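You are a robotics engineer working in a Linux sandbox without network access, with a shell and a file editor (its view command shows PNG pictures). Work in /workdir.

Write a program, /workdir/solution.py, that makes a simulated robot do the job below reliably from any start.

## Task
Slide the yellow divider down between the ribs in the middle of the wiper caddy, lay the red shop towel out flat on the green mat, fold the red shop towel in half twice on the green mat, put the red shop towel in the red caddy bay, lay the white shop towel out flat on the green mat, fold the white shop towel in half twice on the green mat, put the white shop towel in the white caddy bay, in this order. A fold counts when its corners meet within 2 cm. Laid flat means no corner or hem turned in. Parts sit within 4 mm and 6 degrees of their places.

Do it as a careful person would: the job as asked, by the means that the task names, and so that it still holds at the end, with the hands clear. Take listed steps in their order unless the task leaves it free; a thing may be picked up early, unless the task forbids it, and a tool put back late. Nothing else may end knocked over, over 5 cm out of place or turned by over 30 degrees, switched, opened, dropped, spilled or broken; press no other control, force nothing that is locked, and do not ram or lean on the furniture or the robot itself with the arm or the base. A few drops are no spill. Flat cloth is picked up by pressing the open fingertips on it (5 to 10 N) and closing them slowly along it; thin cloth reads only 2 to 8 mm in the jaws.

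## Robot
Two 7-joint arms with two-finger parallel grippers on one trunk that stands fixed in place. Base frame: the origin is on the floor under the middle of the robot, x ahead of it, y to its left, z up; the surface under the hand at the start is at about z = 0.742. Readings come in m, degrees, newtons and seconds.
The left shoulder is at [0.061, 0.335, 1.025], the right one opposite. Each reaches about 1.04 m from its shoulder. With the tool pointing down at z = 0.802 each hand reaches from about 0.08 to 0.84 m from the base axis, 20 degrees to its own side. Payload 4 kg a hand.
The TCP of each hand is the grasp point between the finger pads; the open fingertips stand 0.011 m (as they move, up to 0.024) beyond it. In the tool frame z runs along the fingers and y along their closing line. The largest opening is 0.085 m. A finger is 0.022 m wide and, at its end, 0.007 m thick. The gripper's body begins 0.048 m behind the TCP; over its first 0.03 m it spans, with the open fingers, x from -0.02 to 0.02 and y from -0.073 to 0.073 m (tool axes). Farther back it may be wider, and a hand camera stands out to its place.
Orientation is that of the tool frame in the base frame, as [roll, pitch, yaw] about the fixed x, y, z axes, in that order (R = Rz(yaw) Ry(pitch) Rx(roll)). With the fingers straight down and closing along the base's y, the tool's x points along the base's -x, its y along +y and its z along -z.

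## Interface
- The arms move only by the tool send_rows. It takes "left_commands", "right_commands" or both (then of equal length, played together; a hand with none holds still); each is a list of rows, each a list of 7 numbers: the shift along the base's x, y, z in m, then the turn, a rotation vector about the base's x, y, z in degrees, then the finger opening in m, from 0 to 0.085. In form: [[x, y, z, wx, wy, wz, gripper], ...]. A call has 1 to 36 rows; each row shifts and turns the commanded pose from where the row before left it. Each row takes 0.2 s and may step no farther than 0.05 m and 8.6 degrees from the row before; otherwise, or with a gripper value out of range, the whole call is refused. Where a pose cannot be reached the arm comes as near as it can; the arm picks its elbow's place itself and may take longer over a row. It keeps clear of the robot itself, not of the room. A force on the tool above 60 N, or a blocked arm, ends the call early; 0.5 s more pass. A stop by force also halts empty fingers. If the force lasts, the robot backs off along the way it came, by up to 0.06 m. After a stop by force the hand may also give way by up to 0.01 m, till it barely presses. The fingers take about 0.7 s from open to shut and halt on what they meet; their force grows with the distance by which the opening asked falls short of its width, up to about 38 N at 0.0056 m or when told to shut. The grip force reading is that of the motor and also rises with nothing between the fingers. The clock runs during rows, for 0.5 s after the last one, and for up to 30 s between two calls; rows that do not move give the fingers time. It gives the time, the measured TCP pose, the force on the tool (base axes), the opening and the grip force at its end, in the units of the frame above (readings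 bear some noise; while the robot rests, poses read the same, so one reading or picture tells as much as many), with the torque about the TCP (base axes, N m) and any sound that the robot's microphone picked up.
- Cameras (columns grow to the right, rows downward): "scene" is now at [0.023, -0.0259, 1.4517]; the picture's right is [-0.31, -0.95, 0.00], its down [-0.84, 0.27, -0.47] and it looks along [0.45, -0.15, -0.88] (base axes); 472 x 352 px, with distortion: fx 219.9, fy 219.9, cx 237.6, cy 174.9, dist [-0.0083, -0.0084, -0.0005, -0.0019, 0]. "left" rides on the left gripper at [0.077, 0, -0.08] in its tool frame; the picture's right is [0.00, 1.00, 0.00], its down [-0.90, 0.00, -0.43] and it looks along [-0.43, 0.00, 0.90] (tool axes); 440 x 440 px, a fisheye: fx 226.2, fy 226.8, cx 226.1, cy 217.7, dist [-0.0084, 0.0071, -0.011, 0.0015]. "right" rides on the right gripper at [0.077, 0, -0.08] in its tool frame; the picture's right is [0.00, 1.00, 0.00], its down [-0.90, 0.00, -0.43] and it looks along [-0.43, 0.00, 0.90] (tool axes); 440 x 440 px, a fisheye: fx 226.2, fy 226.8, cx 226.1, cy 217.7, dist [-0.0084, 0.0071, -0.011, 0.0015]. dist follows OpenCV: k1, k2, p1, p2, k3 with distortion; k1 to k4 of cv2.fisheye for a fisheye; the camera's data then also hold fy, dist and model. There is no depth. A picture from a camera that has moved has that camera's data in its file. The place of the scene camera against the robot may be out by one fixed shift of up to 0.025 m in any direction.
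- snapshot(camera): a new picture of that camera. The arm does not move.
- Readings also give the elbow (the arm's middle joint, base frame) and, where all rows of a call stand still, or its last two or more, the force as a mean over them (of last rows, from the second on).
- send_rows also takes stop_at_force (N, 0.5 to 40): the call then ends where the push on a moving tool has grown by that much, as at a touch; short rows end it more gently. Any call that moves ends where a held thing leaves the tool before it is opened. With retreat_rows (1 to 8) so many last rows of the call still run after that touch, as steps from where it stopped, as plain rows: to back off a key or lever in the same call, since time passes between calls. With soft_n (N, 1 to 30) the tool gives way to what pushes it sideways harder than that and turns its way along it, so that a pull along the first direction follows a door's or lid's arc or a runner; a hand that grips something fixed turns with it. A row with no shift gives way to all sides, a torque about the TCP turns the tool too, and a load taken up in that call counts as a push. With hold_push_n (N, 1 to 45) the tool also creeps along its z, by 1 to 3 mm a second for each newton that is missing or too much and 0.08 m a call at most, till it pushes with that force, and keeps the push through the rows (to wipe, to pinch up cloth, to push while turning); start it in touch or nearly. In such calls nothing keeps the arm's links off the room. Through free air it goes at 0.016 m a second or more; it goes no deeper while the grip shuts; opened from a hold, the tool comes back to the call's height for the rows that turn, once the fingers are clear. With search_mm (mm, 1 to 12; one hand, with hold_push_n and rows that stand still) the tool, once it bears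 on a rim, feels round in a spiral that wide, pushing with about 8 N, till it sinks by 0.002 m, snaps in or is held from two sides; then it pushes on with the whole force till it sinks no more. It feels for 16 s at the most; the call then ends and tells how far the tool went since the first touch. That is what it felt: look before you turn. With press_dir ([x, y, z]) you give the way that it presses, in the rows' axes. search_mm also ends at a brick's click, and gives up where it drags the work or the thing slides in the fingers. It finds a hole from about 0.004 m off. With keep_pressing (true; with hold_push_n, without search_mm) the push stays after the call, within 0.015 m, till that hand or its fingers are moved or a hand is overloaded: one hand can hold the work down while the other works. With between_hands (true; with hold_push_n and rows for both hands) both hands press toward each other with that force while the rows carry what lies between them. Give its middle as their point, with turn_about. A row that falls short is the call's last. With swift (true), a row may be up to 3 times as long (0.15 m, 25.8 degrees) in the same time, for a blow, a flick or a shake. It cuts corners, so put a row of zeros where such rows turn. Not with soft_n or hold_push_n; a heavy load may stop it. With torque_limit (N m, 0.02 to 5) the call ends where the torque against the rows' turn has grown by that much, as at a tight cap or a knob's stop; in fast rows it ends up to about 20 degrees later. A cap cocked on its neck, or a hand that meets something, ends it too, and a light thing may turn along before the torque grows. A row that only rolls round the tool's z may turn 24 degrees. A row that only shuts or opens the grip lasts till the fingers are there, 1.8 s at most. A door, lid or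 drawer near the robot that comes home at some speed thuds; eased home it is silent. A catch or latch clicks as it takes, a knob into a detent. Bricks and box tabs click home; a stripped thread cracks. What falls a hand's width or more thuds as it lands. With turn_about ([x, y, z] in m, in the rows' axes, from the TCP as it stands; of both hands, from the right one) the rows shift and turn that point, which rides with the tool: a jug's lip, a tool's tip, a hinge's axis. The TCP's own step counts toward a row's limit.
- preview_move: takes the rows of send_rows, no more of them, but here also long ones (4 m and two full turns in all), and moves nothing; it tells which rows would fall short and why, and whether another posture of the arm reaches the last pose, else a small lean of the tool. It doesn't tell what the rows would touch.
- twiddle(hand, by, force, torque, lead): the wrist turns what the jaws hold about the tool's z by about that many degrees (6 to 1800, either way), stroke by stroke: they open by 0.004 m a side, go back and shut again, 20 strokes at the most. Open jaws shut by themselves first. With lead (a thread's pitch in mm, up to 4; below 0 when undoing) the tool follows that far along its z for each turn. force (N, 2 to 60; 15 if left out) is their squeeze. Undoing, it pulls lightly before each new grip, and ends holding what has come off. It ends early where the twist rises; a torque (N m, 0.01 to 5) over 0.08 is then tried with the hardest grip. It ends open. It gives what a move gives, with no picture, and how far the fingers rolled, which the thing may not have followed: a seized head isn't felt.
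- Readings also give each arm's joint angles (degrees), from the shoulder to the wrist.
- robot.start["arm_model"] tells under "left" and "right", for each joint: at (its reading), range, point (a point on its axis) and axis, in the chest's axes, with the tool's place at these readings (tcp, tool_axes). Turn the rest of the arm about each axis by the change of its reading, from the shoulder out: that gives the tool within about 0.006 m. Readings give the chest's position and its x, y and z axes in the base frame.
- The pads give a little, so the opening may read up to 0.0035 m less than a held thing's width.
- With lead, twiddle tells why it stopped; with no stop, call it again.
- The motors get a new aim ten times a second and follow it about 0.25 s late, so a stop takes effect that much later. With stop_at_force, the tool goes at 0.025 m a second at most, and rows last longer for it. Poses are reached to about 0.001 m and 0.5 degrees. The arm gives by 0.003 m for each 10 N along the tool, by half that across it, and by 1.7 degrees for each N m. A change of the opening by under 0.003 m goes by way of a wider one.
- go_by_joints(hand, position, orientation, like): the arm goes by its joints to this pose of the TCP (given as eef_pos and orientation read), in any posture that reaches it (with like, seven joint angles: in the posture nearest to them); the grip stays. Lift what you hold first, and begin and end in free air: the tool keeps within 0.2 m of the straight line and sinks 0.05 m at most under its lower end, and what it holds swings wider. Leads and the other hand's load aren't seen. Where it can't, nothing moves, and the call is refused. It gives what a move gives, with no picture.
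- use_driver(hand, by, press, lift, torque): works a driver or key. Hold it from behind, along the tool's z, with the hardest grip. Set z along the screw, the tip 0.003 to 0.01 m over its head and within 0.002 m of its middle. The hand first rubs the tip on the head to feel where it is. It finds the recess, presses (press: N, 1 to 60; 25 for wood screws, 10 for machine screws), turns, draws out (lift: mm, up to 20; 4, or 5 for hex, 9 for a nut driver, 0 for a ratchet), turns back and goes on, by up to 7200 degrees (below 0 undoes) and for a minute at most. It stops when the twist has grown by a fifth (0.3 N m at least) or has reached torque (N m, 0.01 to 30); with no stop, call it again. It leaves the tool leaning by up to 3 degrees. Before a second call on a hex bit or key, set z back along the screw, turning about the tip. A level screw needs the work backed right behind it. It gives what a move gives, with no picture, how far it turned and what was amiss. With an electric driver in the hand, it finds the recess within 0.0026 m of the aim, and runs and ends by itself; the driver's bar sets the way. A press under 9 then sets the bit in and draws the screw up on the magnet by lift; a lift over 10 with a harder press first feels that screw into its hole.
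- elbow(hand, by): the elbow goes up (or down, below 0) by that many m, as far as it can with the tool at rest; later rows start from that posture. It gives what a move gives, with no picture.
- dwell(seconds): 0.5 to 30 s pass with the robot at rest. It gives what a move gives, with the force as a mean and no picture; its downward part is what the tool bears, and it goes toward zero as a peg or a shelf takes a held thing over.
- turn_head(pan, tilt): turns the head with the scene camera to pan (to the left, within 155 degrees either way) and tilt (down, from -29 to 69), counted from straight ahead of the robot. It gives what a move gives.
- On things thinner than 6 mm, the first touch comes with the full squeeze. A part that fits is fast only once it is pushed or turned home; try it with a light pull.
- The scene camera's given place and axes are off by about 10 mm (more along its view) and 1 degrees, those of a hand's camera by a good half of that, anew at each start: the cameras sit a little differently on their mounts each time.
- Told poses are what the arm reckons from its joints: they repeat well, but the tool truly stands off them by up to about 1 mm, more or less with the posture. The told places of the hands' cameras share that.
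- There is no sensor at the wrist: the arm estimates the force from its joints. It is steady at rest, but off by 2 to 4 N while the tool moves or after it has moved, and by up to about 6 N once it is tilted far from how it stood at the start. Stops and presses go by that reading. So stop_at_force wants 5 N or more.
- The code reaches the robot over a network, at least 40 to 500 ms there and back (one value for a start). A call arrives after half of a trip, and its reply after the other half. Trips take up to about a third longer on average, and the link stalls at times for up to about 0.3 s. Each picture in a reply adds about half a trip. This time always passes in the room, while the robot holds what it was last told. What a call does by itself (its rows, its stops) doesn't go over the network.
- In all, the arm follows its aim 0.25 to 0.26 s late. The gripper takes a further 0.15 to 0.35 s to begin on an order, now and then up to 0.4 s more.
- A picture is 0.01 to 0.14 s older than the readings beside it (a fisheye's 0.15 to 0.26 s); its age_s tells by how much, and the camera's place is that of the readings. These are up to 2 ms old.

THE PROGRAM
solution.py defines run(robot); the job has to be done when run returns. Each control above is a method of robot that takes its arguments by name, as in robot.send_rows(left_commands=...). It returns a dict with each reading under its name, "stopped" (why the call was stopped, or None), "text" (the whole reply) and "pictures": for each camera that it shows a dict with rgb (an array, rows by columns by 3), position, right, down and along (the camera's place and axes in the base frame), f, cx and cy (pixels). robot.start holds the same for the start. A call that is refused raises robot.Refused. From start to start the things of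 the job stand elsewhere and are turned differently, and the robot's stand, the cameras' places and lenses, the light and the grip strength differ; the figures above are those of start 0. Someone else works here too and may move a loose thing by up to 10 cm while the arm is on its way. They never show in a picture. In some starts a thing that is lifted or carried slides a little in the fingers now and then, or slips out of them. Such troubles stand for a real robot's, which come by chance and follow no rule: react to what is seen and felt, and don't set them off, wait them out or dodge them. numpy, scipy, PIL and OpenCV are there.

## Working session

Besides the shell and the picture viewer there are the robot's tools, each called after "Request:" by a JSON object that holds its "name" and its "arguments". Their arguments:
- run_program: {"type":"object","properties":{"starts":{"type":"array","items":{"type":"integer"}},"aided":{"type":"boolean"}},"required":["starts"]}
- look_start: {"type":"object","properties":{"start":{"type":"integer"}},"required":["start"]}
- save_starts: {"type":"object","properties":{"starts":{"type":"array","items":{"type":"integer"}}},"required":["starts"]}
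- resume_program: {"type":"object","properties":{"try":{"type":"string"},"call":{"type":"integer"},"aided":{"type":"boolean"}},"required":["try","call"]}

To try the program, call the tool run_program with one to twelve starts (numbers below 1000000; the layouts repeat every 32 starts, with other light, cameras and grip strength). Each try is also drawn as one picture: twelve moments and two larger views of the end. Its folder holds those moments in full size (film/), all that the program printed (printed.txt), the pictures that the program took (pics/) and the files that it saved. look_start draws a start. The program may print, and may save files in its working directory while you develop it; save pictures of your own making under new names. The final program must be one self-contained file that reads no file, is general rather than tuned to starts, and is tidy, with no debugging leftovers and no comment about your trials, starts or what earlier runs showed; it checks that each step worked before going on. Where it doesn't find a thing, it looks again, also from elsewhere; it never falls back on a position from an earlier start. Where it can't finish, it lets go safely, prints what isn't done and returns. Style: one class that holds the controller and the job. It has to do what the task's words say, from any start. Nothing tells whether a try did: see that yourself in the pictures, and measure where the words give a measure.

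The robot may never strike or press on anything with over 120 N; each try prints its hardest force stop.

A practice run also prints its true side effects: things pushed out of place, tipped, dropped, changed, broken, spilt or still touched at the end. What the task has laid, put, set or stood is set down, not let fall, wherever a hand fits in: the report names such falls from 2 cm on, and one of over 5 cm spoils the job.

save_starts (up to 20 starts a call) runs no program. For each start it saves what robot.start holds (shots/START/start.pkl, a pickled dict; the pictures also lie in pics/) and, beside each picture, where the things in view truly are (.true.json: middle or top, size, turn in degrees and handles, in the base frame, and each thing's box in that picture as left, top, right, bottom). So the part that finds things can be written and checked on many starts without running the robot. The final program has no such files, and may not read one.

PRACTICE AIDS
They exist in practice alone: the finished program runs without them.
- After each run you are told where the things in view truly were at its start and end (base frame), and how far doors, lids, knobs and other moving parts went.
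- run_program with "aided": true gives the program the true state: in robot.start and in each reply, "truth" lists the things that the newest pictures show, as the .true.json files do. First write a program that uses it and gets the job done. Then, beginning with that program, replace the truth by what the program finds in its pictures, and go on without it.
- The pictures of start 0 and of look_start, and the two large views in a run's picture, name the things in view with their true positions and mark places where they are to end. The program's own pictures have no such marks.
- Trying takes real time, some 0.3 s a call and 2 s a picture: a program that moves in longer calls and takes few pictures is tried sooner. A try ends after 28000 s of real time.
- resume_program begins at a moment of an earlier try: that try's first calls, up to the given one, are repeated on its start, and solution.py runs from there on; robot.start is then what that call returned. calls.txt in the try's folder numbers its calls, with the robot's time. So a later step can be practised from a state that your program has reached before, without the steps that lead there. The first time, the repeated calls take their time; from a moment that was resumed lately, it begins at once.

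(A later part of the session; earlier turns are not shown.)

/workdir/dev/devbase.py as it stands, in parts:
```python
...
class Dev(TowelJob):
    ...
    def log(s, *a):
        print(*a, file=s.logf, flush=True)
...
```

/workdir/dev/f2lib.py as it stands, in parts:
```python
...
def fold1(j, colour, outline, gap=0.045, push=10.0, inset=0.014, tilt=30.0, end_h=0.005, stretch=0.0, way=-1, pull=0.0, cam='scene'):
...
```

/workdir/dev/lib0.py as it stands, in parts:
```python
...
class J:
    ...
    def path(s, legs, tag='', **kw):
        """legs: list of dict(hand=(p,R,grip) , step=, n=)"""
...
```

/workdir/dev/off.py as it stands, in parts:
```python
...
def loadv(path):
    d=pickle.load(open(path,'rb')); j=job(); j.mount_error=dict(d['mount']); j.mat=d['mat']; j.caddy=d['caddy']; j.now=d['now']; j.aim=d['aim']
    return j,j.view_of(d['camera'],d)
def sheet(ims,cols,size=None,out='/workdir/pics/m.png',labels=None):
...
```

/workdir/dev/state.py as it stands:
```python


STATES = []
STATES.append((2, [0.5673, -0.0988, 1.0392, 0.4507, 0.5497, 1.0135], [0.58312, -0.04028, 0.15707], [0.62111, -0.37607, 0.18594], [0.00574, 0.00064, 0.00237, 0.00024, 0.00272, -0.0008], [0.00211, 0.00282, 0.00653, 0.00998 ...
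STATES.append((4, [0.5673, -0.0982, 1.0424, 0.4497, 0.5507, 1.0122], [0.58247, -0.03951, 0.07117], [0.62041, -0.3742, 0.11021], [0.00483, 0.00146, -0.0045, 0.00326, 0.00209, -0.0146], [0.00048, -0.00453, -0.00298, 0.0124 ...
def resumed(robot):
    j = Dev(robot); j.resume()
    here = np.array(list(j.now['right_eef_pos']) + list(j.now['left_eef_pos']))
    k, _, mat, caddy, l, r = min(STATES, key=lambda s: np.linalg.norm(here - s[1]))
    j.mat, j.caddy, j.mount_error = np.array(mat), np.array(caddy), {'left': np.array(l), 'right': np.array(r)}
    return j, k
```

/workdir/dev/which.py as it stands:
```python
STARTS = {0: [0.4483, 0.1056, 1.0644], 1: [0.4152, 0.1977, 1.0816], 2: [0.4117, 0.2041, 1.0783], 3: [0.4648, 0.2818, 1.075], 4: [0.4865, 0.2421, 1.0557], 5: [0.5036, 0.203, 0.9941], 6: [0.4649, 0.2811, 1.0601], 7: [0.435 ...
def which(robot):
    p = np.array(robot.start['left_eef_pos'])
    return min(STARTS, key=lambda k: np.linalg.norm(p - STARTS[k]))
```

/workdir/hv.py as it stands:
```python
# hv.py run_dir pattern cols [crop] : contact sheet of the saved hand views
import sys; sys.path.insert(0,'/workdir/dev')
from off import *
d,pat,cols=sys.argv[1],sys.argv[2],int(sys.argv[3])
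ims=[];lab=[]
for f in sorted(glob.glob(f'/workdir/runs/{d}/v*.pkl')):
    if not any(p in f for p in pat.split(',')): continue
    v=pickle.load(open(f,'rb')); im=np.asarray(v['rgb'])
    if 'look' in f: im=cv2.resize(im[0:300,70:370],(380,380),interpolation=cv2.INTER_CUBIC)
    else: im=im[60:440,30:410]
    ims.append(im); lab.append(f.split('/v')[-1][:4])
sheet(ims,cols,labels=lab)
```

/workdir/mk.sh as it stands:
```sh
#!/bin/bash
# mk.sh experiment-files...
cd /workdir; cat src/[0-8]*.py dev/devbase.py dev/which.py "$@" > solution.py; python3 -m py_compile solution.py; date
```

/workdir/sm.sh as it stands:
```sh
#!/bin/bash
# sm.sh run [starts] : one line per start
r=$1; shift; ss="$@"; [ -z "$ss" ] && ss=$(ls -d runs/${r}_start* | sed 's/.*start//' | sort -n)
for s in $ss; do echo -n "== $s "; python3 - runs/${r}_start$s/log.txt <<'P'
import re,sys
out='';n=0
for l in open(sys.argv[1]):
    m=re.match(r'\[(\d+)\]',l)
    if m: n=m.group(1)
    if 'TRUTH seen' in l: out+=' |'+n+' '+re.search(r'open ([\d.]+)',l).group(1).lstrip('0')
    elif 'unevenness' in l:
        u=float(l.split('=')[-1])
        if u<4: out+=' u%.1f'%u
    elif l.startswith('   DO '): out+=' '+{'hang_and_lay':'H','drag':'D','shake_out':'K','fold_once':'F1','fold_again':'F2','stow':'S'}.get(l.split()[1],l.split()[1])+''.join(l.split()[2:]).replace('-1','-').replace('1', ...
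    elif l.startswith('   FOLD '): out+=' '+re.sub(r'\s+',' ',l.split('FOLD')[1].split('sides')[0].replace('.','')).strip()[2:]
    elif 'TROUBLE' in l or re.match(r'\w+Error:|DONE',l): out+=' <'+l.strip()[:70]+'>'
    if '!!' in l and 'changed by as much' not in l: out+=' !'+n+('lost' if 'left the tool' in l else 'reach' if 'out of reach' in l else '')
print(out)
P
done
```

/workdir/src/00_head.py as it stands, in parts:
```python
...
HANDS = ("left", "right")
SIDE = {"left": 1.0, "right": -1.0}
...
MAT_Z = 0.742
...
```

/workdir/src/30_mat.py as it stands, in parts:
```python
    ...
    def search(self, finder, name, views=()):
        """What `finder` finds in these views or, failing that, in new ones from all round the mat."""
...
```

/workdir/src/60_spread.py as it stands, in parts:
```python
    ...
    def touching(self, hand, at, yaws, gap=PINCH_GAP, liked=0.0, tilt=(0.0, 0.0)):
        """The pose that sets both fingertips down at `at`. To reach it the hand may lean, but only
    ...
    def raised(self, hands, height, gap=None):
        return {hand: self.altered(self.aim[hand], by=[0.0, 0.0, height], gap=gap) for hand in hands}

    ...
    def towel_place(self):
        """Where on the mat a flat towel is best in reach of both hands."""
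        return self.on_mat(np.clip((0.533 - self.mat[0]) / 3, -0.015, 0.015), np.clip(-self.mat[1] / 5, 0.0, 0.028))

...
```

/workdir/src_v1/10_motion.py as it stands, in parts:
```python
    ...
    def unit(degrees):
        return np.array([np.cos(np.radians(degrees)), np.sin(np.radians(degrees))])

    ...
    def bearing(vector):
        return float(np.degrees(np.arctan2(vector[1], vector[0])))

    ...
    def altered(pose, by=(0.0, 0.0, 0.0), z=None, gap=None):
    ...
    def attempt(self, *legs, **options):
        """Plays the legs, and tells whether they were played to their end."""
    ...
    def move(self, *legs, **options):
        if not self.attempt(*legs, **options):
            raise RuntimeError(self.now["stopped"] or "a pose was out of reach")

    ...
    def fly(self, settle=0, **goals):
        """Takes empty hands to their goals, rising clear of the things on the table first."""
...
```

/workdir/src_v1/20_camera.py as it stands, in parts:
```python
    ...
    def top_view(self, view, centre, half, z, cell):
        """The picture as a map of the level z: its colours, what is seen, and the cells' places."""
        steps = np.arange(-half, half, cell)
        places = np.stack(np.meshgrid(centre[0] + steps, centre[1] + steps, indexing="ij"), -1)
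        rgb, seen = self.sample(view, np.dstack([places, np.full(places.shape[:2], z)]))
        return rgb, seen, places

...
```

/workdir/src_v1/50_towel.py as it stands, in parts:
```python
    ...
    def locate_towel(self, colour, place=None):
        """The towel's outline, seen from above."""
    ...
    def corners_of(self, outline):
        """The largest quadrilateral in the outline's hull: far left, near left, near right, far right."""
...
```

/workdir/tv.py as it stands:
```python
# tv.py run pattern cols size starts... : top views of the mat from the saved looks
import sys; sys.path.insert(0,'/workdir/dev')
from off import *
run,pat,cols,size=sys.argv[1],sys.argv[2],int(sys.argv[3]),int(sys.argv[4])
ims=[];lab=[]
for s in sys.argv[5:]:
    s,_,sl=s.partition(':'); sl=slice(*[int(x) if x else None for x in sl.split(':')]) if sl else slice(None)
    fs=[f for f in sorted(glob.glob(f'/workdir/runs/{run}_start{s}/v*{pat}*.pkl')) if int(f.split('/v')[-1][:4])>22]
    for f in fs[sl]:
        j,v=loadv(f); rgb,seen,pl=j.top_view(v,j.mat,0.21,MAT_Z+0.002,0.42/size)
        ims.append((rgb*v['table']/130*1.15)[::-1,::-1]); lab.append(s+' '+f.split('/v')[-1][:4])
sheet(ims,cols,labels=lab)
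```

View /workdir/pics/m.png

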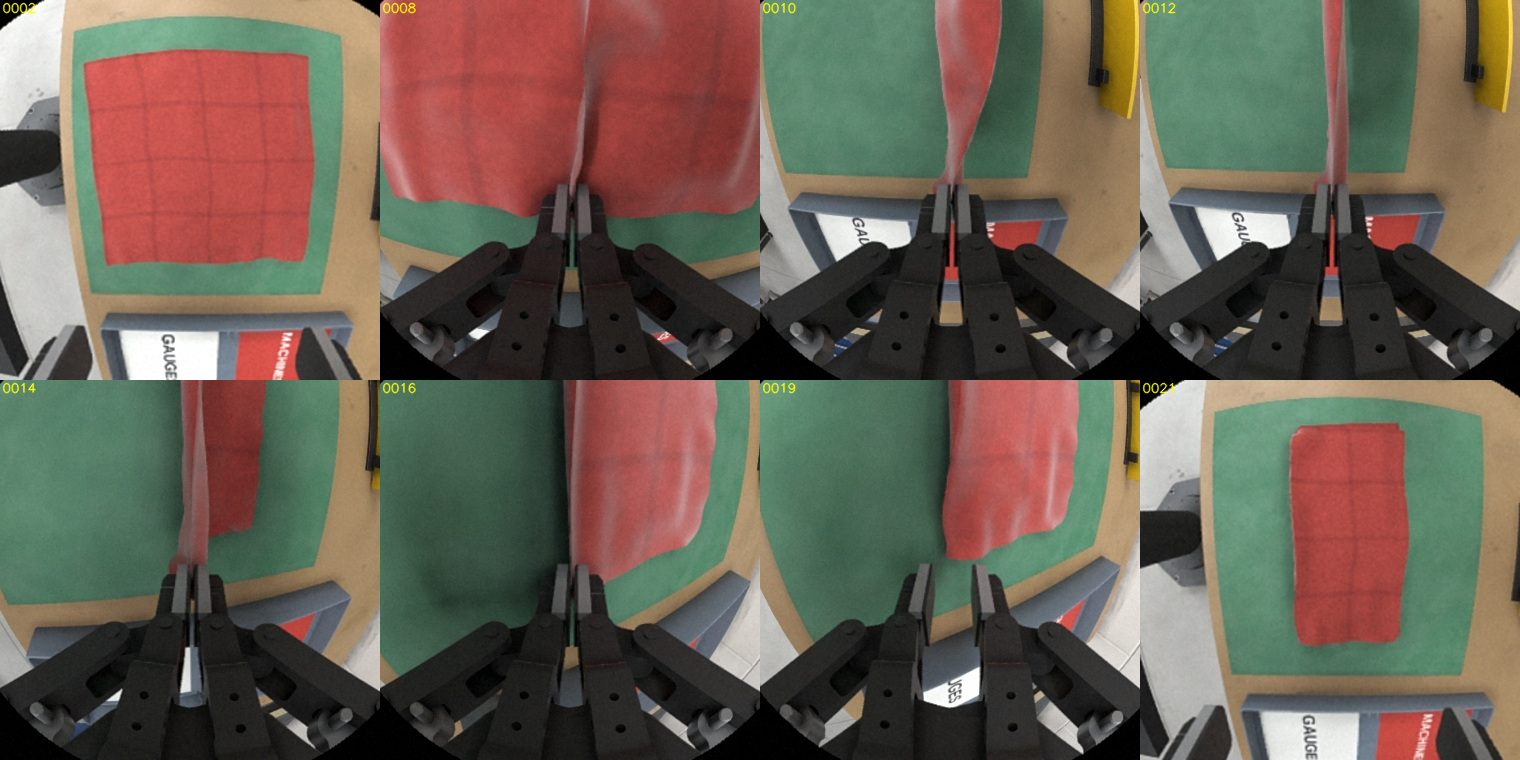

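```bash
cd /workdir; ls runs | sed 's/_start.*//' | sort | uniq -c | tr '\n' ' '; echo; grep -l "fold_over<" runs/*/log.txt runs/*/log.txt 2>/dev/null | sort -u; for f in $(grep -l "<fold_over" runs/*/log.txt); do echo $f; grep -n "TRUTH\|<fold_over" $f | cut -c1-170 | grep -B1 -A2 "<fold_over" | grep TRUTH; done
```

```text
      1 002       1 004       1 005       2 006       1 007       1 008       6 009       6 010       8 011       6 012       6 013       6 014       8 015       1 016      10 017       1 018       1 019       1 020       1 021       1 022      12 023       1 024      12 025       1 026       1 027 
runs/017_start18/log.txt
runs/017_start23/log.txt
runs/017_start3/log.txt
runs/017_start6/log.txt
runs/017_start18/log.txt
149:   TRUTH flat red [[0.678, -0.021, 0.743], [0.398, -0.035, 0.746], [0.384, -0.323, 0.743], [0.674, -0.305, 0.743]] open 0.96 top 0.755
160:   TRUTH seen red [[0.364, -0.042, 0.754], [0.387, -0.046, 0.747], [0.351, -0.331, 0.744], [0.391, -0.304, 0.763]] open 0.48 top 0.764
161:   TRUTH fold1 red [[0.364, -0.042, 0.754], [0.387, -0.046, 0.747], [0.351, -0.331, 0.744], [0.391, -0.304, 0.763]] open 0.48 top 0.764
runs/017_start23/log.txt
80:   TRUTH flat white [[0.354, -0.319, 0.743], [0.642, -0.315, 0.746], [0.648, -0.027, 0.743], [0.365, -0.031, 0.753]] open 0.96 top 0.753
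93:   TRUTH seen white [[0.366, -0.323, 0.743], [0.377, -0.319, 0.766], [0.359, -0.034, 0.754], [0.356, -0.034, 0.748]] open 0.45 top 0.766
94:   TRUTH fold1 white [[0.366, -0.323, 0.743], [0.377, -0.319, 0.766], [0.359, -0.034, 0.754], [0.356, -0.034, 0.748]] open 0.45 top 0.766
runs/017_start3/log.txt
131:   TRUTH flat white [[0.428, -0.192, 0.743], [0.714, -0.17, 0.743], [0.711, 0.12, 0.743], [0.42, 0.105, 0.743]] open 0.98 top 0.753
144:   TRUTH seen white [[0.433, -0.186, 0.743], [0.475, -0.179, 0.745], [0.427, 0.104, 0.749], [0.43, 0.104, 0.745]] open 0.45 top 0.761
145:   TRUTH fold1 white [[0.433, -0.186, 0.743], [0.475, -0.179, 0.745], [0.427, 0.104, 0.749], [0.43, 0.104, 0.745]] open 0.45 top 0.761
runs/017_start6/log.txt
116:   TRUTH flat red [[0.433, 0.158, 0.743], [0.425, -0.129, 0.748], [0.718, -0.144, 0.746], [0.727, 0.152, 0.743]] open 0.99 top 0.752
125:   TRUTH seen red [[0.446, 0.161, 0.743], [0.445, -0.136, 0.743], [0.467, -0.134, 0.751], [0.475, 0.157, 0.747]] open 0.44 top 0.764
126:   TRUTH fold1 red [[0.446, 0.161, 0.743], [0.445, -0.136, 0.743], [0.467, -0.134, 0.751], [0.475, 0.157, 0.747]] open 0.44 top 0.764
```

```bash
cd /workdir; cat > sh.py <<'E'
import re,glob,sys,ast,numpy as np
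np.set_printoptions(precision=0,suppress=True,linewidth=200)
for run in sys.argv[1:]:
  for f in sorted(glob.glob(f'runs/{run}_start*/log.txt')):
    T=[(np.array(ast.literal_eval(re.search(r'(\[\[.*\]\])',l).group(1)))*1000,float(re.search(r'open ([\d.]+)',l).group(1))) for l in open(f) if 'TRUTH seen' in l]
    for (a,oa),(b,ob) in zip(T,T[1:]):
        if oa>0.93 and 0.45<ob<0.56:
            d=lambda i,j: np.linalg.norm(b[i]-b[j])
            P=[(0,1),(3,2)] if d(0,1)+d(2,3)<d(0,3)+d(1,2) else [(0,3),(1,2)]
            if max(d(*p) for p in P)>45: continue
            (p0,p1),(q0,q1)=P   # p0,q0 one hem; p1,q1 other hem
            m0=(a[p0]+a[p1])/2; m1=(a[q0]+a[q1])/2; u=(m1-m0)[:2]; u/=np.linalg.norm(u)
            flat=[(a[p1]-a[p0])[:2]@u,(a[q1]-a[q0])[:2]@u]
            u2=(b[q0]+b[q1]-b[p0]-b[p1])[:2]; u2/=np.linalg.norm(u2); n=np.array([-u2[1],u2[0]])
            lat=[(b[p1]-b[p0])[:2]@u2,(b[q1]-b[q0])[:2]@u2]; ln=[(b[p1]-b[p0])[:2]@n,(b[q1]-b[q0])[:2]@n]
            print(f.split('/')[1],'flat lateral',np.array(flat),'folded lateral',np.array(lat),'length',np.array(ln),'sides',np.linalg.norm(a-np.roll(a,1,0),axis=1),'diag',np.array([np.linalg.norm(a[0]-a[2]),np.linalg.norm(a[1]-a[3])]))
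E
python3 sh.py 015 016 017 023 025 027
```

```text
015_start1 flat lateral [ 9. 13.] folded lateral [12.  6.] length [-14.  -4.] sides [289. 296. 293. 297.] diag [424. 408.]
015_start2 flat lateral [5. 5.] folded lateral [20. 19.] length [  6. -22.] sides [294. 294. 289. 294.] diag [418. 411.]
015_start21 flat lateral [-10. -11.] folded lateral [-10. -12.] length [ 14. -23.] sides [297. 298. 270. 296.] diag [403. 418.]
015_start23 flat lateral [12.  5.] folded lateral [9. 2.] length [9. 0.] sides [301. 289. 294. 292.] diag [422. 410.]
015_start3 flat lateral [8. 2.] folded lateral [ 2. -3.] length [-4. 23.] sides [297. 295. 288. 290.] diag [417. 410.]
015_start4 flat lateral [5. 8.] folded lateral [-0.  0.] length [ 7. -8.] sides [301. 294. 297. 297.] diag [425. 416.]
017_start9 flat lateral [13. 16.] folded lateral [15. 14.] length [-5. -5.] sides [290. 281. 293. 292.] diag [419. 398.]
023_start1 flat lateral [22.  9.] folded lateral [17.  6.] length [-5. -4.] sides [300. 294. 287. 288.] diag [424. 402.]
023_start1 flat lateral [17. 13.] folded lateral [12.  8.] length [1. 5.] sides [292. 291. 295. 287.] diag [422. 401.]
023_start14 flat lateral [6. 6.] folded lateral [6. 4.] length [ 7. -0.] sides [295. 296. 294. 296.] diag [422. 413.]
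023_start15 flat lateral [12.  4.] folded lateral [15. 11.] length [-1. -5.] sides [301. 297. 293. 294.] diag [425. 413.]
023_start18 flat lateral [-2. -1.] folded lateral [-1. -2.] length [6. 2.] sides [297. 297. 289. 298.] diag [417. 419.]
023_start21 flat lateral [11.  6.] folded lateral [10.  5.] length [-4. -1.] sides [298. 295. 294. 289.] diag [422. 409.]
023_start6 flat lateral [15. 13.] folded lateral [17. 19.] length [21.  2.] sides [295. 297. 298. 296.] diag [429. 410.]
023_start9 flat lateral [13. 12.] folded lateral [10.  9.] length [-3. -2.] sides [298. 291. 297. 293.] diag [426. 408.]
023_start9 flat lateral [11.  8.] folded lateral [ 8. 11.] length [3. 2.] sides [293. 293. 293. 290.] diag [420. 407.]
025_start0 flat lateral [10.  0.] folded lateral [10.  6.] length [-11. -32.] sides [295. 302. 285. 294.] diag [420. 412.]
025_start1 flat lateral [16.  4.] folded lateral [19.  7.] length [7. 3.] sides [293. 296. 300. 284.] diag [422. 408.]
025_start14 flat lateral [ 3. -1.] folded lateral [-4. -8.] length [-10.  22.] sides [291. 299. 287. 291.] diag [414. 412.]
025_start15 flat lateral [15. 19.] folded lateral [16. 14.] length [-2.  9.] sides [295. 291. 285. 294.] diag [424. 400.]
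025_start18 flat lateral [10.  5.] folded lateral [ 8. -1.] length [-12.  -4.] sides [298. 294. 292. 297.] diag [423. 412.]
025_start2 flat lateral [-6.  2.] folded lateral [-8. -6.] length [-9. 24.] sides [290. 300. 297. 289.] diag [414. 417.]
025_start21 flat lateral [ 1. -2.] folded lateral [ -5. -10.] length [-23.  -2.] sides [288. 293. 296. 290.] diag [412. 413.]
025_start23 flat lateral [14. 10.] folded lateral [17. -0.] length [0. 9.] sides [300. 294. 283. 289.] diag [421. 404.]
025_start23 flat lateral [11.  2.] folded lateral [ 6. -0.] length [-9.  1.] sides [295. 299. 286. 294.] diag [420. 410.]
025_start3 flat lateral [13.  4.] folded lateral [13.  6.] length [-1.  9.] sides [300. 296. 298. 287.] diag [424. 411.]
025_start6 flat lateral [12.  1.] folded lateral [3. 2.] length [-7.  1.] sides [296. 287. 285. 295.] diag [416. 406.]
025_start6 flat lateral [14. 14.] folded lateral [26. 12.] length [23.  8.] sides [299. 292. 294. 292.] diag [425. 406.]
025_start8 flat lateral [-6. -6.] folded lateral [ 2. -4.] length [-9. -4.] sides [289. 297. 289. 290.] diag [407. 416.]
025_start8 flat lateral [14. 14.] folded lateral [15. 11.] length [-1.  7.] sides [297. 292. 291. 292.] diag [424. 405.]
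027_start2 flat lateral [5. 5.] folded lateral [11.  7.] length [ 7. -4.] sides [294. 294. 289. 294.] diag [418. 411.]
```

```bash
cd /workdir; cat >> dev/f2lib.py <<'E'

def geo(j, colour, tag):
    j.robot.snapshot(camera='scene')
    t = j.T(colour + ' shop towel'); a = 1000 * np.array(t['own_corners'])
    j.log('   GEO', tag, 'sides', np.linalg.norm(a - np.roll(a, -1, 0), axis=1).round(), 'diag', np.round([np.linalg.norm(a[0] - a[2]), np.linalg.norm(a[1] - a[3])]), 'mid', a.mean(axis=0).round(), 'z', (a[:, 2] - 742).round(), 'top', t['top_z'], 'open', t['lies_open'])

def iron(j, colour, ends, stroke, push, inset=0.035):
    along = j.unit(j.bearing(ends[0] - ends[1]))
    def poses(out):
        return {h: j.touching(h, e + SIDE[h] * (out - inset) * along, [90 * SIDE[h]], 0.0) for h, e in zip(HANDS, ends)}
    j.fly(**{h: j.altered(p, by=[0, 0, 0.03]) for h, p in poses(0.0).items()})
    j.move({**poses(0.0), 'step': 0.01})
    j.attempt({**poses(0.0), 'rows': 4}, {**poses(stroke), 'step': 0.002}, {'rows': 1}, hold_push_n=push)
    geo(j, colour, f'pulled {stroke} {push}')
    j.move({**j.raised(HANDS, 0.03), 'step': 0.01})
    geo(j, colour, 'released')
E
cat > dev/e18.py <<'E'

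def run(robot):
    j, k = resumed(robot)
    colour = 'red'
    try:
        o = j.locate_towel(colour, j.towel_place())
        geo(j, colour, 'start')
        c = j.corners_of(o)
        iron(j, colour, c[[0, 2]], 0.006, 8)
        iron(j, colour, c[[0, 2]], 0.012, 8)
        iron(j, colour, c[[0, 2]], 0.012, 18)
        c = j.corners_of(j.locate_towel(colour, j.towel_place()))
        iron(j, colour, c[[1, 3]], 0.012, 12)
        c = j.corners_of(j.locate_towel(colour, j.towel_place()))
    except Exception:
        j.log(traceback.format_exc())
E
./mk.sh dev/state.py dev/f2lib.py dev/e18.py
```

```text
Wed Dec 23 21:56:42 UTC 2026
```

Request:
{"name": "resume_program", "arguments": {"try": "015_start2", "call": 91, "aided": true}}

```text
start 2: the program ran to its end; ended at 286 s after 31 calls; force stops 0; side effects: none; picture: runs/028_start2/film.png
truly, at the start (base frame, m): yellow divider middle [0.848, -0.038, 0.774], turned -89.0 degrees; red shop towel middle [0.525, 0.362, 0.754], its own corners [[0.45, 0.425, 0.747], [0.475, 0.34, 0.766], [0.622, 0.301, 0.741], [0.58, 0.447, 0.741]], 27% lying open; green mat top [0.583, -0.04, 0.742], turned -90.0 degrees; red caddy bay top [0.72, -0.375, 0.744], turned -90.0 degrees; white shop towel middle [0.758, 0.326, 0.751], its own corners [[0.697, 0.214, 0.742], [0.844, 0.247, 0.741], [0.828, 0.402, 0.74], [0.708, 0.394, 0.759]], 33% lying open; white caddy bay top [0.52, -0.375, 0.744], turned -90.0 degrees; wiper caddy middle [0.62, -0.375, 0.762], turned -90.0 degrees
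truly, at the end (base frame, m): yellow divider middle [0.848, -0.038, 0.774], turned -89.0 degrees; red shop towel middle [0.587, -0.03, 0.743], its own corners [[0.433, 0.113, 0.743], [0.44, -0.181, 0.743], [0.728, -0.172, 0.743], [0.726, 0.126, 0.743]], 97% lying open; green mat top [0.583, -0.04, 0.742], turned -90.0 degrees; red caddy bay top [0.72, -0.375, 0.744], turned -90.0 degrees; white shop towel middle [0.758, 0.326, 0.751], its own corners [[0.701, 0.207, 0.741], [0.844, 0.247, 0.741], [0.828, 0.402, 0.74], [0.707, 0.394, 0.76]], 34% lying open; white caddy bay top [0.52, -0.375, 0.744], turned -90.0 degrees; wiper caddy middle [0.62, -0.375, 0.762], turned -90.0 degrees; divider rest middle [0.848, -0.038, 0.751], turned -89.0 degrees
```

```bash
cd /workdir; cut -c1-210 runs/028_start2/log.txt | grep -v "shoot\|fly<"; python3 tv.py 028 right_look 3 420 2 2>&1 | tail -1; python3 hv.py 028_start2 look 3
```

```text
   TRUTH seen red [[0.418, 0.103, 0.743], [0.435, -0.191, 0.745], [0.724, -0.182, 0.743], [0.712, 0.112, 0.744]] open 0.99 top 0.749
   GEO start sides [294. 289. 294. 294.] diag [418. 411.] mid [572. -40. 744.] z [1. 3. 1. 2.] top 0.749 open 0.99
[5] t=247.7 iron<run | l4 [0.6858, 0.0845, 0.7684] F=[-0.3, 0.0, 0.9] gap=0.0 g=25.9 j7=63 | r4 [0.4593, -0.1622, 0.769] F=[-0.6, -0.3, -3.8] gap=0.0 g=34.2 j7=50
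[6] t=250.0 iron<run | l9 [0.6893, 0.086, 0.7683] F=[-3.0, -0.4, 8.5] gap=0.0 g=26.2 j7=63 | r9 [0.4574, -0.165, 0.7672] F=[0.6, 3.6, 6.9] gap=0.0 g=34.0 j7=50
   GEO pulled 0.006 8 sides [297. 290. 296. 297.] diag [419. 416.] mid [573. -39. 744.] z [1. 5. 1. 3.] top 0.749 open 1.0
[8] t=251.5 iron<run | l4 [0.6892, 0.0885, 0.7921] F=[-0.5, 0.2, -2.7] gap=0.0 g=26.4 j7=64 | r4 [0.4551, -0.1674, 0.7922] F=[0.0, -0.1, -4.3] gap=0.0 g=33.8 j7=51
   GEO released sides [297. 293. 297. 296.] diag [419. 418.] mid [572. -38. 744.] z [1. 3. 1. 2.] top 0.749 open 1.0
[11] t=255.4 iron<run | l4 [0.686, 0.0851, 0.7698] F=[-0.5, -0.5, -0.3] gap=0.0 g=25.7 j7=63 | r4 [0.4591, -0.1635, 0.7686] F=[-0.1, -0.5, -2.9] gap=0.0 g=34.0 j7=50
[12] t=258.4 iron<run | l12 [0.6947, 0.0904, 0.7683] F=[-1.6, -2.6, 8.2] gap=0.0 g=26.1 j7=64 | r12 [0.4536, -0.1695, 0.7673] F=[1.3, 3.7, 6.2] gap=0.0 g=34.3 j7=50
   GEO pulled 0.012 8 sides [297. 296. 298. 297.] diag [407. 432.] mid [575. -38. 746.] z [ 1. 10.  1.  3.] top 0.752 open 1.0
[14] t=259.9 iron<run | l4 [0.6935, 0.094, 0.7913] F=[-0.8, 0.0, -1.5] gap=0.0 g=26.5 j7=64 | r4 [0.4506, -0.1723, 0.7918] F=[-1.0, 0.5, -6.3] gap=0.0 g=33.8 j7=51
   GEO released sides [290. 288. 296. 291.] diag [403. 421.] mid [576. -34. 744.] z [1. 2. 1. 2.] top 0.748 open 0.97
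[17] t=263.1 iron<run | l4 [0.6861, 0.0846, 0.7689] F=[0.2, 1.9, -1.4] gap=0.0 g=26.3 j7=63 | r4 [0.4592, -0.1631, 0.7691] F=[0.0, -0.6, -1.3] gap=0.0 g=33.5 j7=49
[18] t=266.1 iron<run | l12 [0.6956, 0.0872, 0.7684] F=[-4.3, -4.9, 17.3] gap=0.0 g=25.6 j7=64 | r12 [0.457, -0.1664, 0.7673] F=[3.7, 3.9, 18.8] gap=0.0 g=33.6 j7=49
   GEO pulled 0.012 18 sides [297. 294. 297. 297.] diag [403. 434.] mid [580. -34. 744.] z [1. 5. 1. 3.] top 0.749 open 0.96
[20] t=267.7 iron<run | l4 [0.694, 0.0934, 0.7821] F=[-1.3, -0.9, -2.7] gap=0.0 g=26.6 j7=64 | r4 [0.4513, -0.1723, 0.7851] F=[-0.3, 0.0, -2.4] gap=0.0 g=34.0 j7=50
   GEO released sides [286. 281. 296. 288.] diag [391. 423.] mid [582. -28. 743.] z [1. 1. 1. 2.] top 0.749 open 0.93
   TRUTH seen red [[0.439, 0.105, 0.743], [0.44, -0.181, 0.743], [0.721, -0.166, 0.743], [0.726, 0.13, 0.744]] open 0.93 top 0.749
[25] t=277.1 iron<run | l4 [0.4665, 0.0775, 0.7691] F=[0.3, 0.0, -1.3] gap=0.0 g=34.1 j7=43 | r4 [0.6936, -0.1416, 0.769] F=[0.0, 1.3, -1.6] gap=0.0 g=33.3 j7=65
[26] t=280.1 iron<run | l12 [0.4631, 0.0815, 0.768] F=[3.2, -1.9, 11.2] gap=0.0 g=33.6 j7=42 | r12 [0.7036, -0.145, 0.7673] F=[-6.3, 3.3, 13.1] gap=0.0 g=33.6 j7=66
   GEO pulled 0.012 12 sides [290. 290. 297. 291.] diag [405. 421.] mid [583. -28. 743.] z [1. 1. 1. 1.] top 0.749 open 0.97
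[28] t=281.6 iron<run | l4 [0.4582, 0.0854, 0.789] F=[-1.2, -1.8, -1.8] gap=0.0 g=33.8 j7=43 | r4 [0.7017, -0.15, 0.7847] F=[0.6, 0.4, -2.6] gap=0.0 g=33.7 j7=66
   GEO released sides [294. 288. 298. 293.] diag [410. 420.] mid [582. -28. 743.] z [1. 1. 1. 1.] top 0.75 open 0.97
   TRUTH seen red [[0.433, 0.113, 0.743], [0.44, -0.181, 0.743], [0.728, -0.172, 0.743], [0.726, 0.126, 0.743]] open 0.97 top 0.75
```

```bash
cd /workdir; cat > dev/e18.py <<'E'

def run(robot):
    j, k = resumed(robot)
    colour = 'red'
    try:
        o = j.locate_towel(colour, j.towel_place())
        geo(j, colour, 'start')
        c = j.corners_of(o)
        iron(j, colour, c[[0, 2]], 0.016, 10)
        o = j.locate_towel(colour, j.towel_place())
        fold1(j, colour, o, stretch=0.008, push=8.0)
        o = j.locate_towel(colour, j.towel_place())
    except Exception:
        j.log(traceback.format_exc())
E
./mk.sh dev/state.py dev/f2lib.py dev/e18.py
```

```text
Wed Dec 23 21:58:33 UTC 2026
```

Request:
{"name": "resume_program", "arguments": {"try": "015_start2", "call": 91, "aided": true}}

```text
start 2: the program ran to its end; ended at 288 s after 29 calls; force stops 0; side effects: none; picture: runs/029_start2/film.png
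truly, at the start (base frame, m): yellow divider middle [0.848, -0.038, 0.774], turned -89.0 degrees; red shop towel middle [0.525, 0.362, 0.754], its own corners [[0.45, 0.425, 0.747], [0.475, 0.34, 0.766], [0.622, 0.301, 0.741], [0.58, 0.447, 0.741]], 27% lying open; green mat top [0.583, -0.04, 0.742], turned -90.0 degrees; red caddy bay top [0.72, -0.375, 0.744], turned -90.0 degrees; white shop towel middle [0.758, 0.326, 0.751], its own corners [[0.697, 0.214, 0.742], [0.844, 0.247, 0.741], [0.828, 0.402, 0.74], [0.708, 0.394, 0.759]], 33% lying open; white caddy bay top [0.52, -0.375, 0.744], turned -90.0 degrees; wiper caddy middle [0.62, -0.375, 0.762], turned -90.0 degrees
truly, at the end (base frame, m): yellow divider middle [0.848, -0.038, 0.774], turned -89.0 degrees; red shop towel middle [0.583, -0.028, 0.744], its own corners [[0.65, 0.12, 0.743], [0.649, -0.177, 0.743], [0.651, -0.174, 0.743], [0.652, 0.124, 0.744]], 51% lying open; green mat top [0.583, -0.04, 0.742], turned -90.0 degrees; red caddy bay top [0.72, -0.375, 0.744], turned -90.0 degrees; white shop towel middle [0.758, 0.326, 0.751], its own corners [[0.701, 0.207, 0.741], [0.844, 0.247, 0.741], [0.828, 0.402, 0.74], [0.707, 0.394, 0.76]], 34% lying open; white caddy bay top [0.52, -0.375, 0.744], turned -90.0 degrees; wiper caddy middle [0.62, -0.375, 0.762], turned -90.0 degrees; divider rest middle [0.848, -0.038, 0.751], turned -89.0 degrees
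```

```bash
cd /workdir; cut -c1-210 runs/029_start2/log.txt | grep -v "shoot\|fly<"; python3 sh.py 029
```

```text
   TRUTH seen red [[0.418, 0.103, 0.743], [0.435, -0.191, 0.745], [0.724, -0.182, 0.743], [0.712, 0.112, 0.744]] open 0.99 top 0.749
   GEO start sides [294. 289. 294. 294.] diag [418. 411.] mid [572. -40. 744.] z [1. 3. 1. 2.] top 0.749 open 0.99
[5] t=246.9 iron<run | l4 [0.6852, 0.085, 0.7685] F=[-0.6, -0.3, -1.0] gap=0.0 g=26.1 j7=63 | r4 [0.4586, -0.1623, 0.7679] F=[0.3, -1.7, -2.3] gap=0.0 g=33.5 j7=50
[6] t=250.2 iron<run | l14 [0.6964, 0.0922, 0.7685] F=[-3.2, -2.2, 10.1] gap=0.0 g=25.9 j7=64 | r14 [0.452, -0.1715, 0.7673] F=[1.6, 3.4, 8.9] gap=0.0 g=34.1 j7=50
   GEO pulled 0.016 10 sides [298. 295. 298. 298.] diag [409. 431.] mid [575. -40. 746.] z [ 1. 10.  1.  3.] top 0.752 open 1.0
[8] t=251.7 iron<run | l4 [0.6961, 0.0966, 0.7894] F=[-1.3, 0.1, -1.2] gap=0.0 g=26.1 j7=65 | r4 [0.4487, -0.1747, 0.7908] F=[0.2, -0.5, -3.8] gap=0.0 g=33.8 j7=52
   GEO released sides [290. 289. 297. 291.] diag [403. 423.] mid [576. -35. 743.] z [1. 1. 1. 2.] top 0.748 open 0.98
   TRUTH seen red [[0.428, 0.1, 0.743], [0.434, -0.19, 0.743], [0.723, -0.174, 0.743], [0.718, 0.123, 0.744]] open 0.98 top 0.748
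[14] t=261.7 pinch<fold1 | l6 [0.574, 0.0892, 0.7668] F=[0.3, 0.3, -2.8] gap=45.2 g=0.0 j7=53 | r6 [0.5781, -0.172, 0.7651] F=[-1.6, -1.3, 4.0] gap=45.5 g=0.5 j7=60
[15] t=271.2 squeeze<pinch | l20 [0.576, 0.0883, 0.7685] F=[0.9, 0.8, 9.0] gap=2.0 g=42.0 j7=53 | r20 [0.5793, -0.1707, 0.7677] F=[-2.1, 0.7, 7.8] gap=1.6 g=41.2 j7=60
   PHASE pinched  | l [-128   19    1] [128  31   2] d=256 z=3 | r [-129  -20    4] [128  -8   1] d=257 z=2 spacing 259 top 0.763
[17] t=274.7 carry<fold1 | l14 [0.6713, 0.098, 0.9157] F=[-1.9, 0.2, -0.9] gap=2.0 g=41.8 j7=63 | r14 [0.6698, -0.1632, 0.9151] F=[-0.6, -2.1, -2.3] gap=1.6 g=42.0 j7=67
   PHASE hanging  | l [ 1 23 18] [ 6 23 19] d=5 z=150 | r [ -2 -12  19] [  3 -13  18] d=5 z=149 spacing 261 top 0.904
[19] t=276.1 fold1<run | l4 [0.6705, 0.1029, 0.92] F=[-0.1, 0.5, -2.3] gap=2.0 g=41.8 j7=64 | r4 [0.6722, -0.1667, 0.921] F=[-1.3, -0.8, -4.6] gap=1.6 g=41.9 j7=67
   PHASE stretched  | l [-1 18 24] [ 6 19 22] d=7 z=154 | r [-8 -7 24] [ 1 -8 25] d=9 z=155 spacing 269 top 0.91
[21] t=278.8 carry<fold1 | l9 [0.5791, 0.1022, 0.8414] F=[-0.8, 0.0, -1.9] gap=2.0 g=42.0 j7=45 | r9 [0.5805, -0.1653, 0.8425] F=[-0.9, 1.1, -1.8] gap=1.6 g=41.3 j7=50
   PHASE half  | l [73 18  1] [82 19  2] d=9 z=76 | r [ 73 -10   1] [76 -8  1] d=4 z=77 spacing 267 top 0.832
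[23] t=281.0 carry<fold1 | l8 [0.5103, 0.1023, 0.7706] F=[-1.2, -1.9, -3.7] gap=2.0 g=41.6 j7=15 | r8 [0.5124, -0.166, 0.7712] F=[-0.1, 0.2, -1.0] gap=1.6 g=41.1 j7=28
   PHASE laid  | l [128  18   1] [130  22   2] d=5 z=8 | r [124 -11   1] [127  -8   1] d=4 z=8 spacing 268 top 0.763
[25] t=282.8 let_go<fold1 | l3 [0.5106, 0.1024, 0.7735] F=[-0.7, -2.9, -3.8] gap=19.6 g=0.0 j7=15 | r3 [0.5122, -0.1658, 0.7745] F=[-0.7, 0.6, -3.5] gap=20.0 g=0.0 j7=28
[26] t=284.1 let_go<fold1 | l4 [0.4844, 0.1027, 0.8044] F=[-0.3, -2.6, -2.6] gap=19.6 g=0.1 j7=16 | r4 [0.4856, -0.1656, 0.8049] F=[-0.8, -0.7, -3.5] gap=20.0 g=0.0 j7=28
   PHASE withdrawn  | l [154  17   1] [156  21   2] d=5 z=42 | r [152 -11   1] [154  -8   1] d=4 z=42 spacing 268 top 0.758
   TRUTH seen red [[0.65, 0.12, 0.743], [0.649, -0.177, 0.743], [0.651, -0.174, 0.743], [0.652, 0.124, 0.744]] open 0.51 top 0.758
029_start2 flat lateral [-18. -11.] folded lateral [-4. -3.] length [2. 2.] sides [291. 290. 289. 297.] diag [403. 423.]
```

```bash
cd /workdir; ./sm.sh 025 | cut -c1-330; cat > nf.py <<'E'
# nf.py run lo hi cols size : top views of nearly flat towels
import sys; sys.path.insert(0,'/workdir/dev')
from off import *
import re
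run,lo,hi,cols,size=sys.argv[1],float(sys.argv[2]),float(sys.argv[3]),int(sys.argv[4]),int(sys.argv[5])
ims=[];lab=[]
for d in sorted(glob.glob(f'/workdir/runs/{run}_start*')):
    n=0
    for l in open(d+'/log.txt'):
        m=re.match(r'\[(\d+)\] shoot (\w+) look',l)
        if m: n,cam=int(m.group(1)),m.group(2)
        if 'TRUTH seen' in l: col=l.split()[2]
        if 'unevenness' in l and lo<float(l.split('=')[-1])<hi:
            j,v=loadv(f'{d}/v{n:04d}_{cam}_look.pkl'); c=j.towel_place(); rgb,seen,pl=j.top_view(v,c,0.185,MAT_Z+0.002,0.37/size)
            im=np.ascontiguousarray(np.clip((rgb*v['table']/130*1.1)[::-1,::-1],0,255).astype(np.uint8))
            for p in v['truth'][col+' shop towel']['own_corners']:
                cv2.circle(im,(int(size/2-(p[1]-c[1])/0.37*size),int(size/2-(p[0]-c[0])/0.37*size)),2,(0,0,255),-1)
            ims.append(im); lab.append(d.split('start')[-1]+':%d u%.1f'%(n,float(l.split('=')[-1])))
sheet(ims[:cols*6],cols,labels=lab)
E
python3 nf.py 025 1.25 5 7 240
```

```text
== 0  |22 .28 D |31 .5 H+ |43 .77 H- |55 .96 u2.5 H+ |67 .9 u2.6 H- |79 .97 u2.5 H+ !83lost |92 .92 u1.7 H- |106 .98 u0.9 F1 !107reach !108reach |125 .5 [15 32] |131 .5 K |140 .47 H+ |155 .49 H-
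== 1  |22 .33 D |33 .65 H+ |45 .95 u1.3 H- |57 .92 u2.0 H+ |69 .99 u1.1 F1 |80 .54 [ 8 21] F2 !87lost <TROUBLE stopped in row 4 (right hand): the held thing left the tool; t> |90 .43 H- |104 .62 H+ |116 .72 H- |128 .98 u0.9 F1
== 2  |22 .27 D |31 .47 H+ !42lost |45 .9 u3.1 H- |57 .99 u0.9 F1 |68 .53 [12 25] F2 !75lost <TROUBLE stopped in row 4 (left hand): the held thing left the tool; th> |78 .43 K |87 .41 H+ |99 .53 H+ |112 .59 H+ |126 .41 H- |139 .76 H+
== 3  |22 .33 D |36 .74 H+ |48 .96 u1.2 H- |60 .86 u3.5 H+ |72 .92 u2.1 H- |85 1.0 u1.3 H+ |97 .97 u0.9 F1 |112 .53 [11 13] F2 |124 .28 [ 9 15 21 28 28 35] S [ 9 26 26 29 37 41] |137 .28 D |146 .58 H+ |158 .79 H-
== 6  |22 .28 D |31 .58 H+ |44 .97 u0.9 F1 |56 .52 [2 8] F2 !63lost <TROUBLE stopped in row 4 (left hand): the held thing left the tool; th> |66 .4 H+ |79 .72 H- |92 .97 u1.6 H+ |105 .98 u0.8 F1 |117 .52 [14 35] |119 .52 K
== 8  |22 .28 D |31 .52 H+ |43 .78 H- |56 .97 u0.9 F1 |70 .51 [ 6 10] F2 |81 .27 [ 3 19 20 21 35 35] S [ 6 10 11 41 47 50] |96 .33 D |107 .69 H+ |120 .89 u2.2 H- !126lost |134 .97 u1.0 F1 |148 .52 [13 15] F2 !155lost <TROUBLE stopped in row 4 (left hand): the held thing left the tool; th> |160 .39 K
== 9  |22 .33 D |32 .7 H+ |45 .91 u1.9 H- |58 1.0 u1.3 H+ |70 .99 u1.3 H- |83 .98 u1.5 H+ |96 .94 u1.5 H- |109 .98 u1.1 F1 |122 .56 [20 26] F2 |134 .32 [ 4 73 77 91 99 100] |136 .32 H+
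== 14  |22 .27 D |31 .55 H+ |43 .78 H- |55 .98 u1.1 F1 |66 .52 [11 24] F2 !70lost |80 .29 [14 36 42 43 53 67] |84 .29 K |91 .3 K |100 .34 H+ |112 .52 H+ |126 .55 H+ |140 .58 H+ |155 .59 H+ |170 .56 H+
== 15  |22 .34 D |31 .75 H+ |43 .96 u1.3 H- |55 .98 u1.3 H+ |67 .94 u1.7 H- |79 .92 u1.7 H+ |92 .94 u2.7 H- |104 .97 u1.8 H+ |116 .91 u1.8 H- |128 .97 u1.4 H+ |141 .96 u0.9 F1 !142reach !143reach |158 .52 [16 17] F2
== 18  |22 .27 D |31 .67 H+ |43 .79 H- |55 1.0 u0.7 F1 |68 .51 [ 4 14] F2 !75lost <TROUBLE stopped in row 4 (right hand): the held thing left the tool; t> |80 .43 H+ |92 .56 H+ !102lost |105 .52 H+ |119 .49 H- |131 .87 H+
== 21  |22 .33 D |29 .36 D |38 .84 u3.8 H+ |50 .96 u1.4 H- |62 .96 u1.0 F1 |74 .51 [11 24] F2 !81lost <TROUBLE stopped in row 4 (left hand): the held thing left the tool; th> |84 .36 H- |98 .34 H- |113 .28 H+ |126 .41 H-
== 23  |22 .33 D |31 .66 H+ |43 .92 H- |48 .92 u2.0 H- |61 .97 u1.1 F1 |75 .52 [ 9 17] F2 |88 .28 [ 9 18 22 29 29 35] S [11 18 24 32 35 45] |101 .3 D |110 .63 H+ |122 .82 H- |134 .97 u1.0 F1 !135reach !136reach |151 .5 [ 4 11] F2
```

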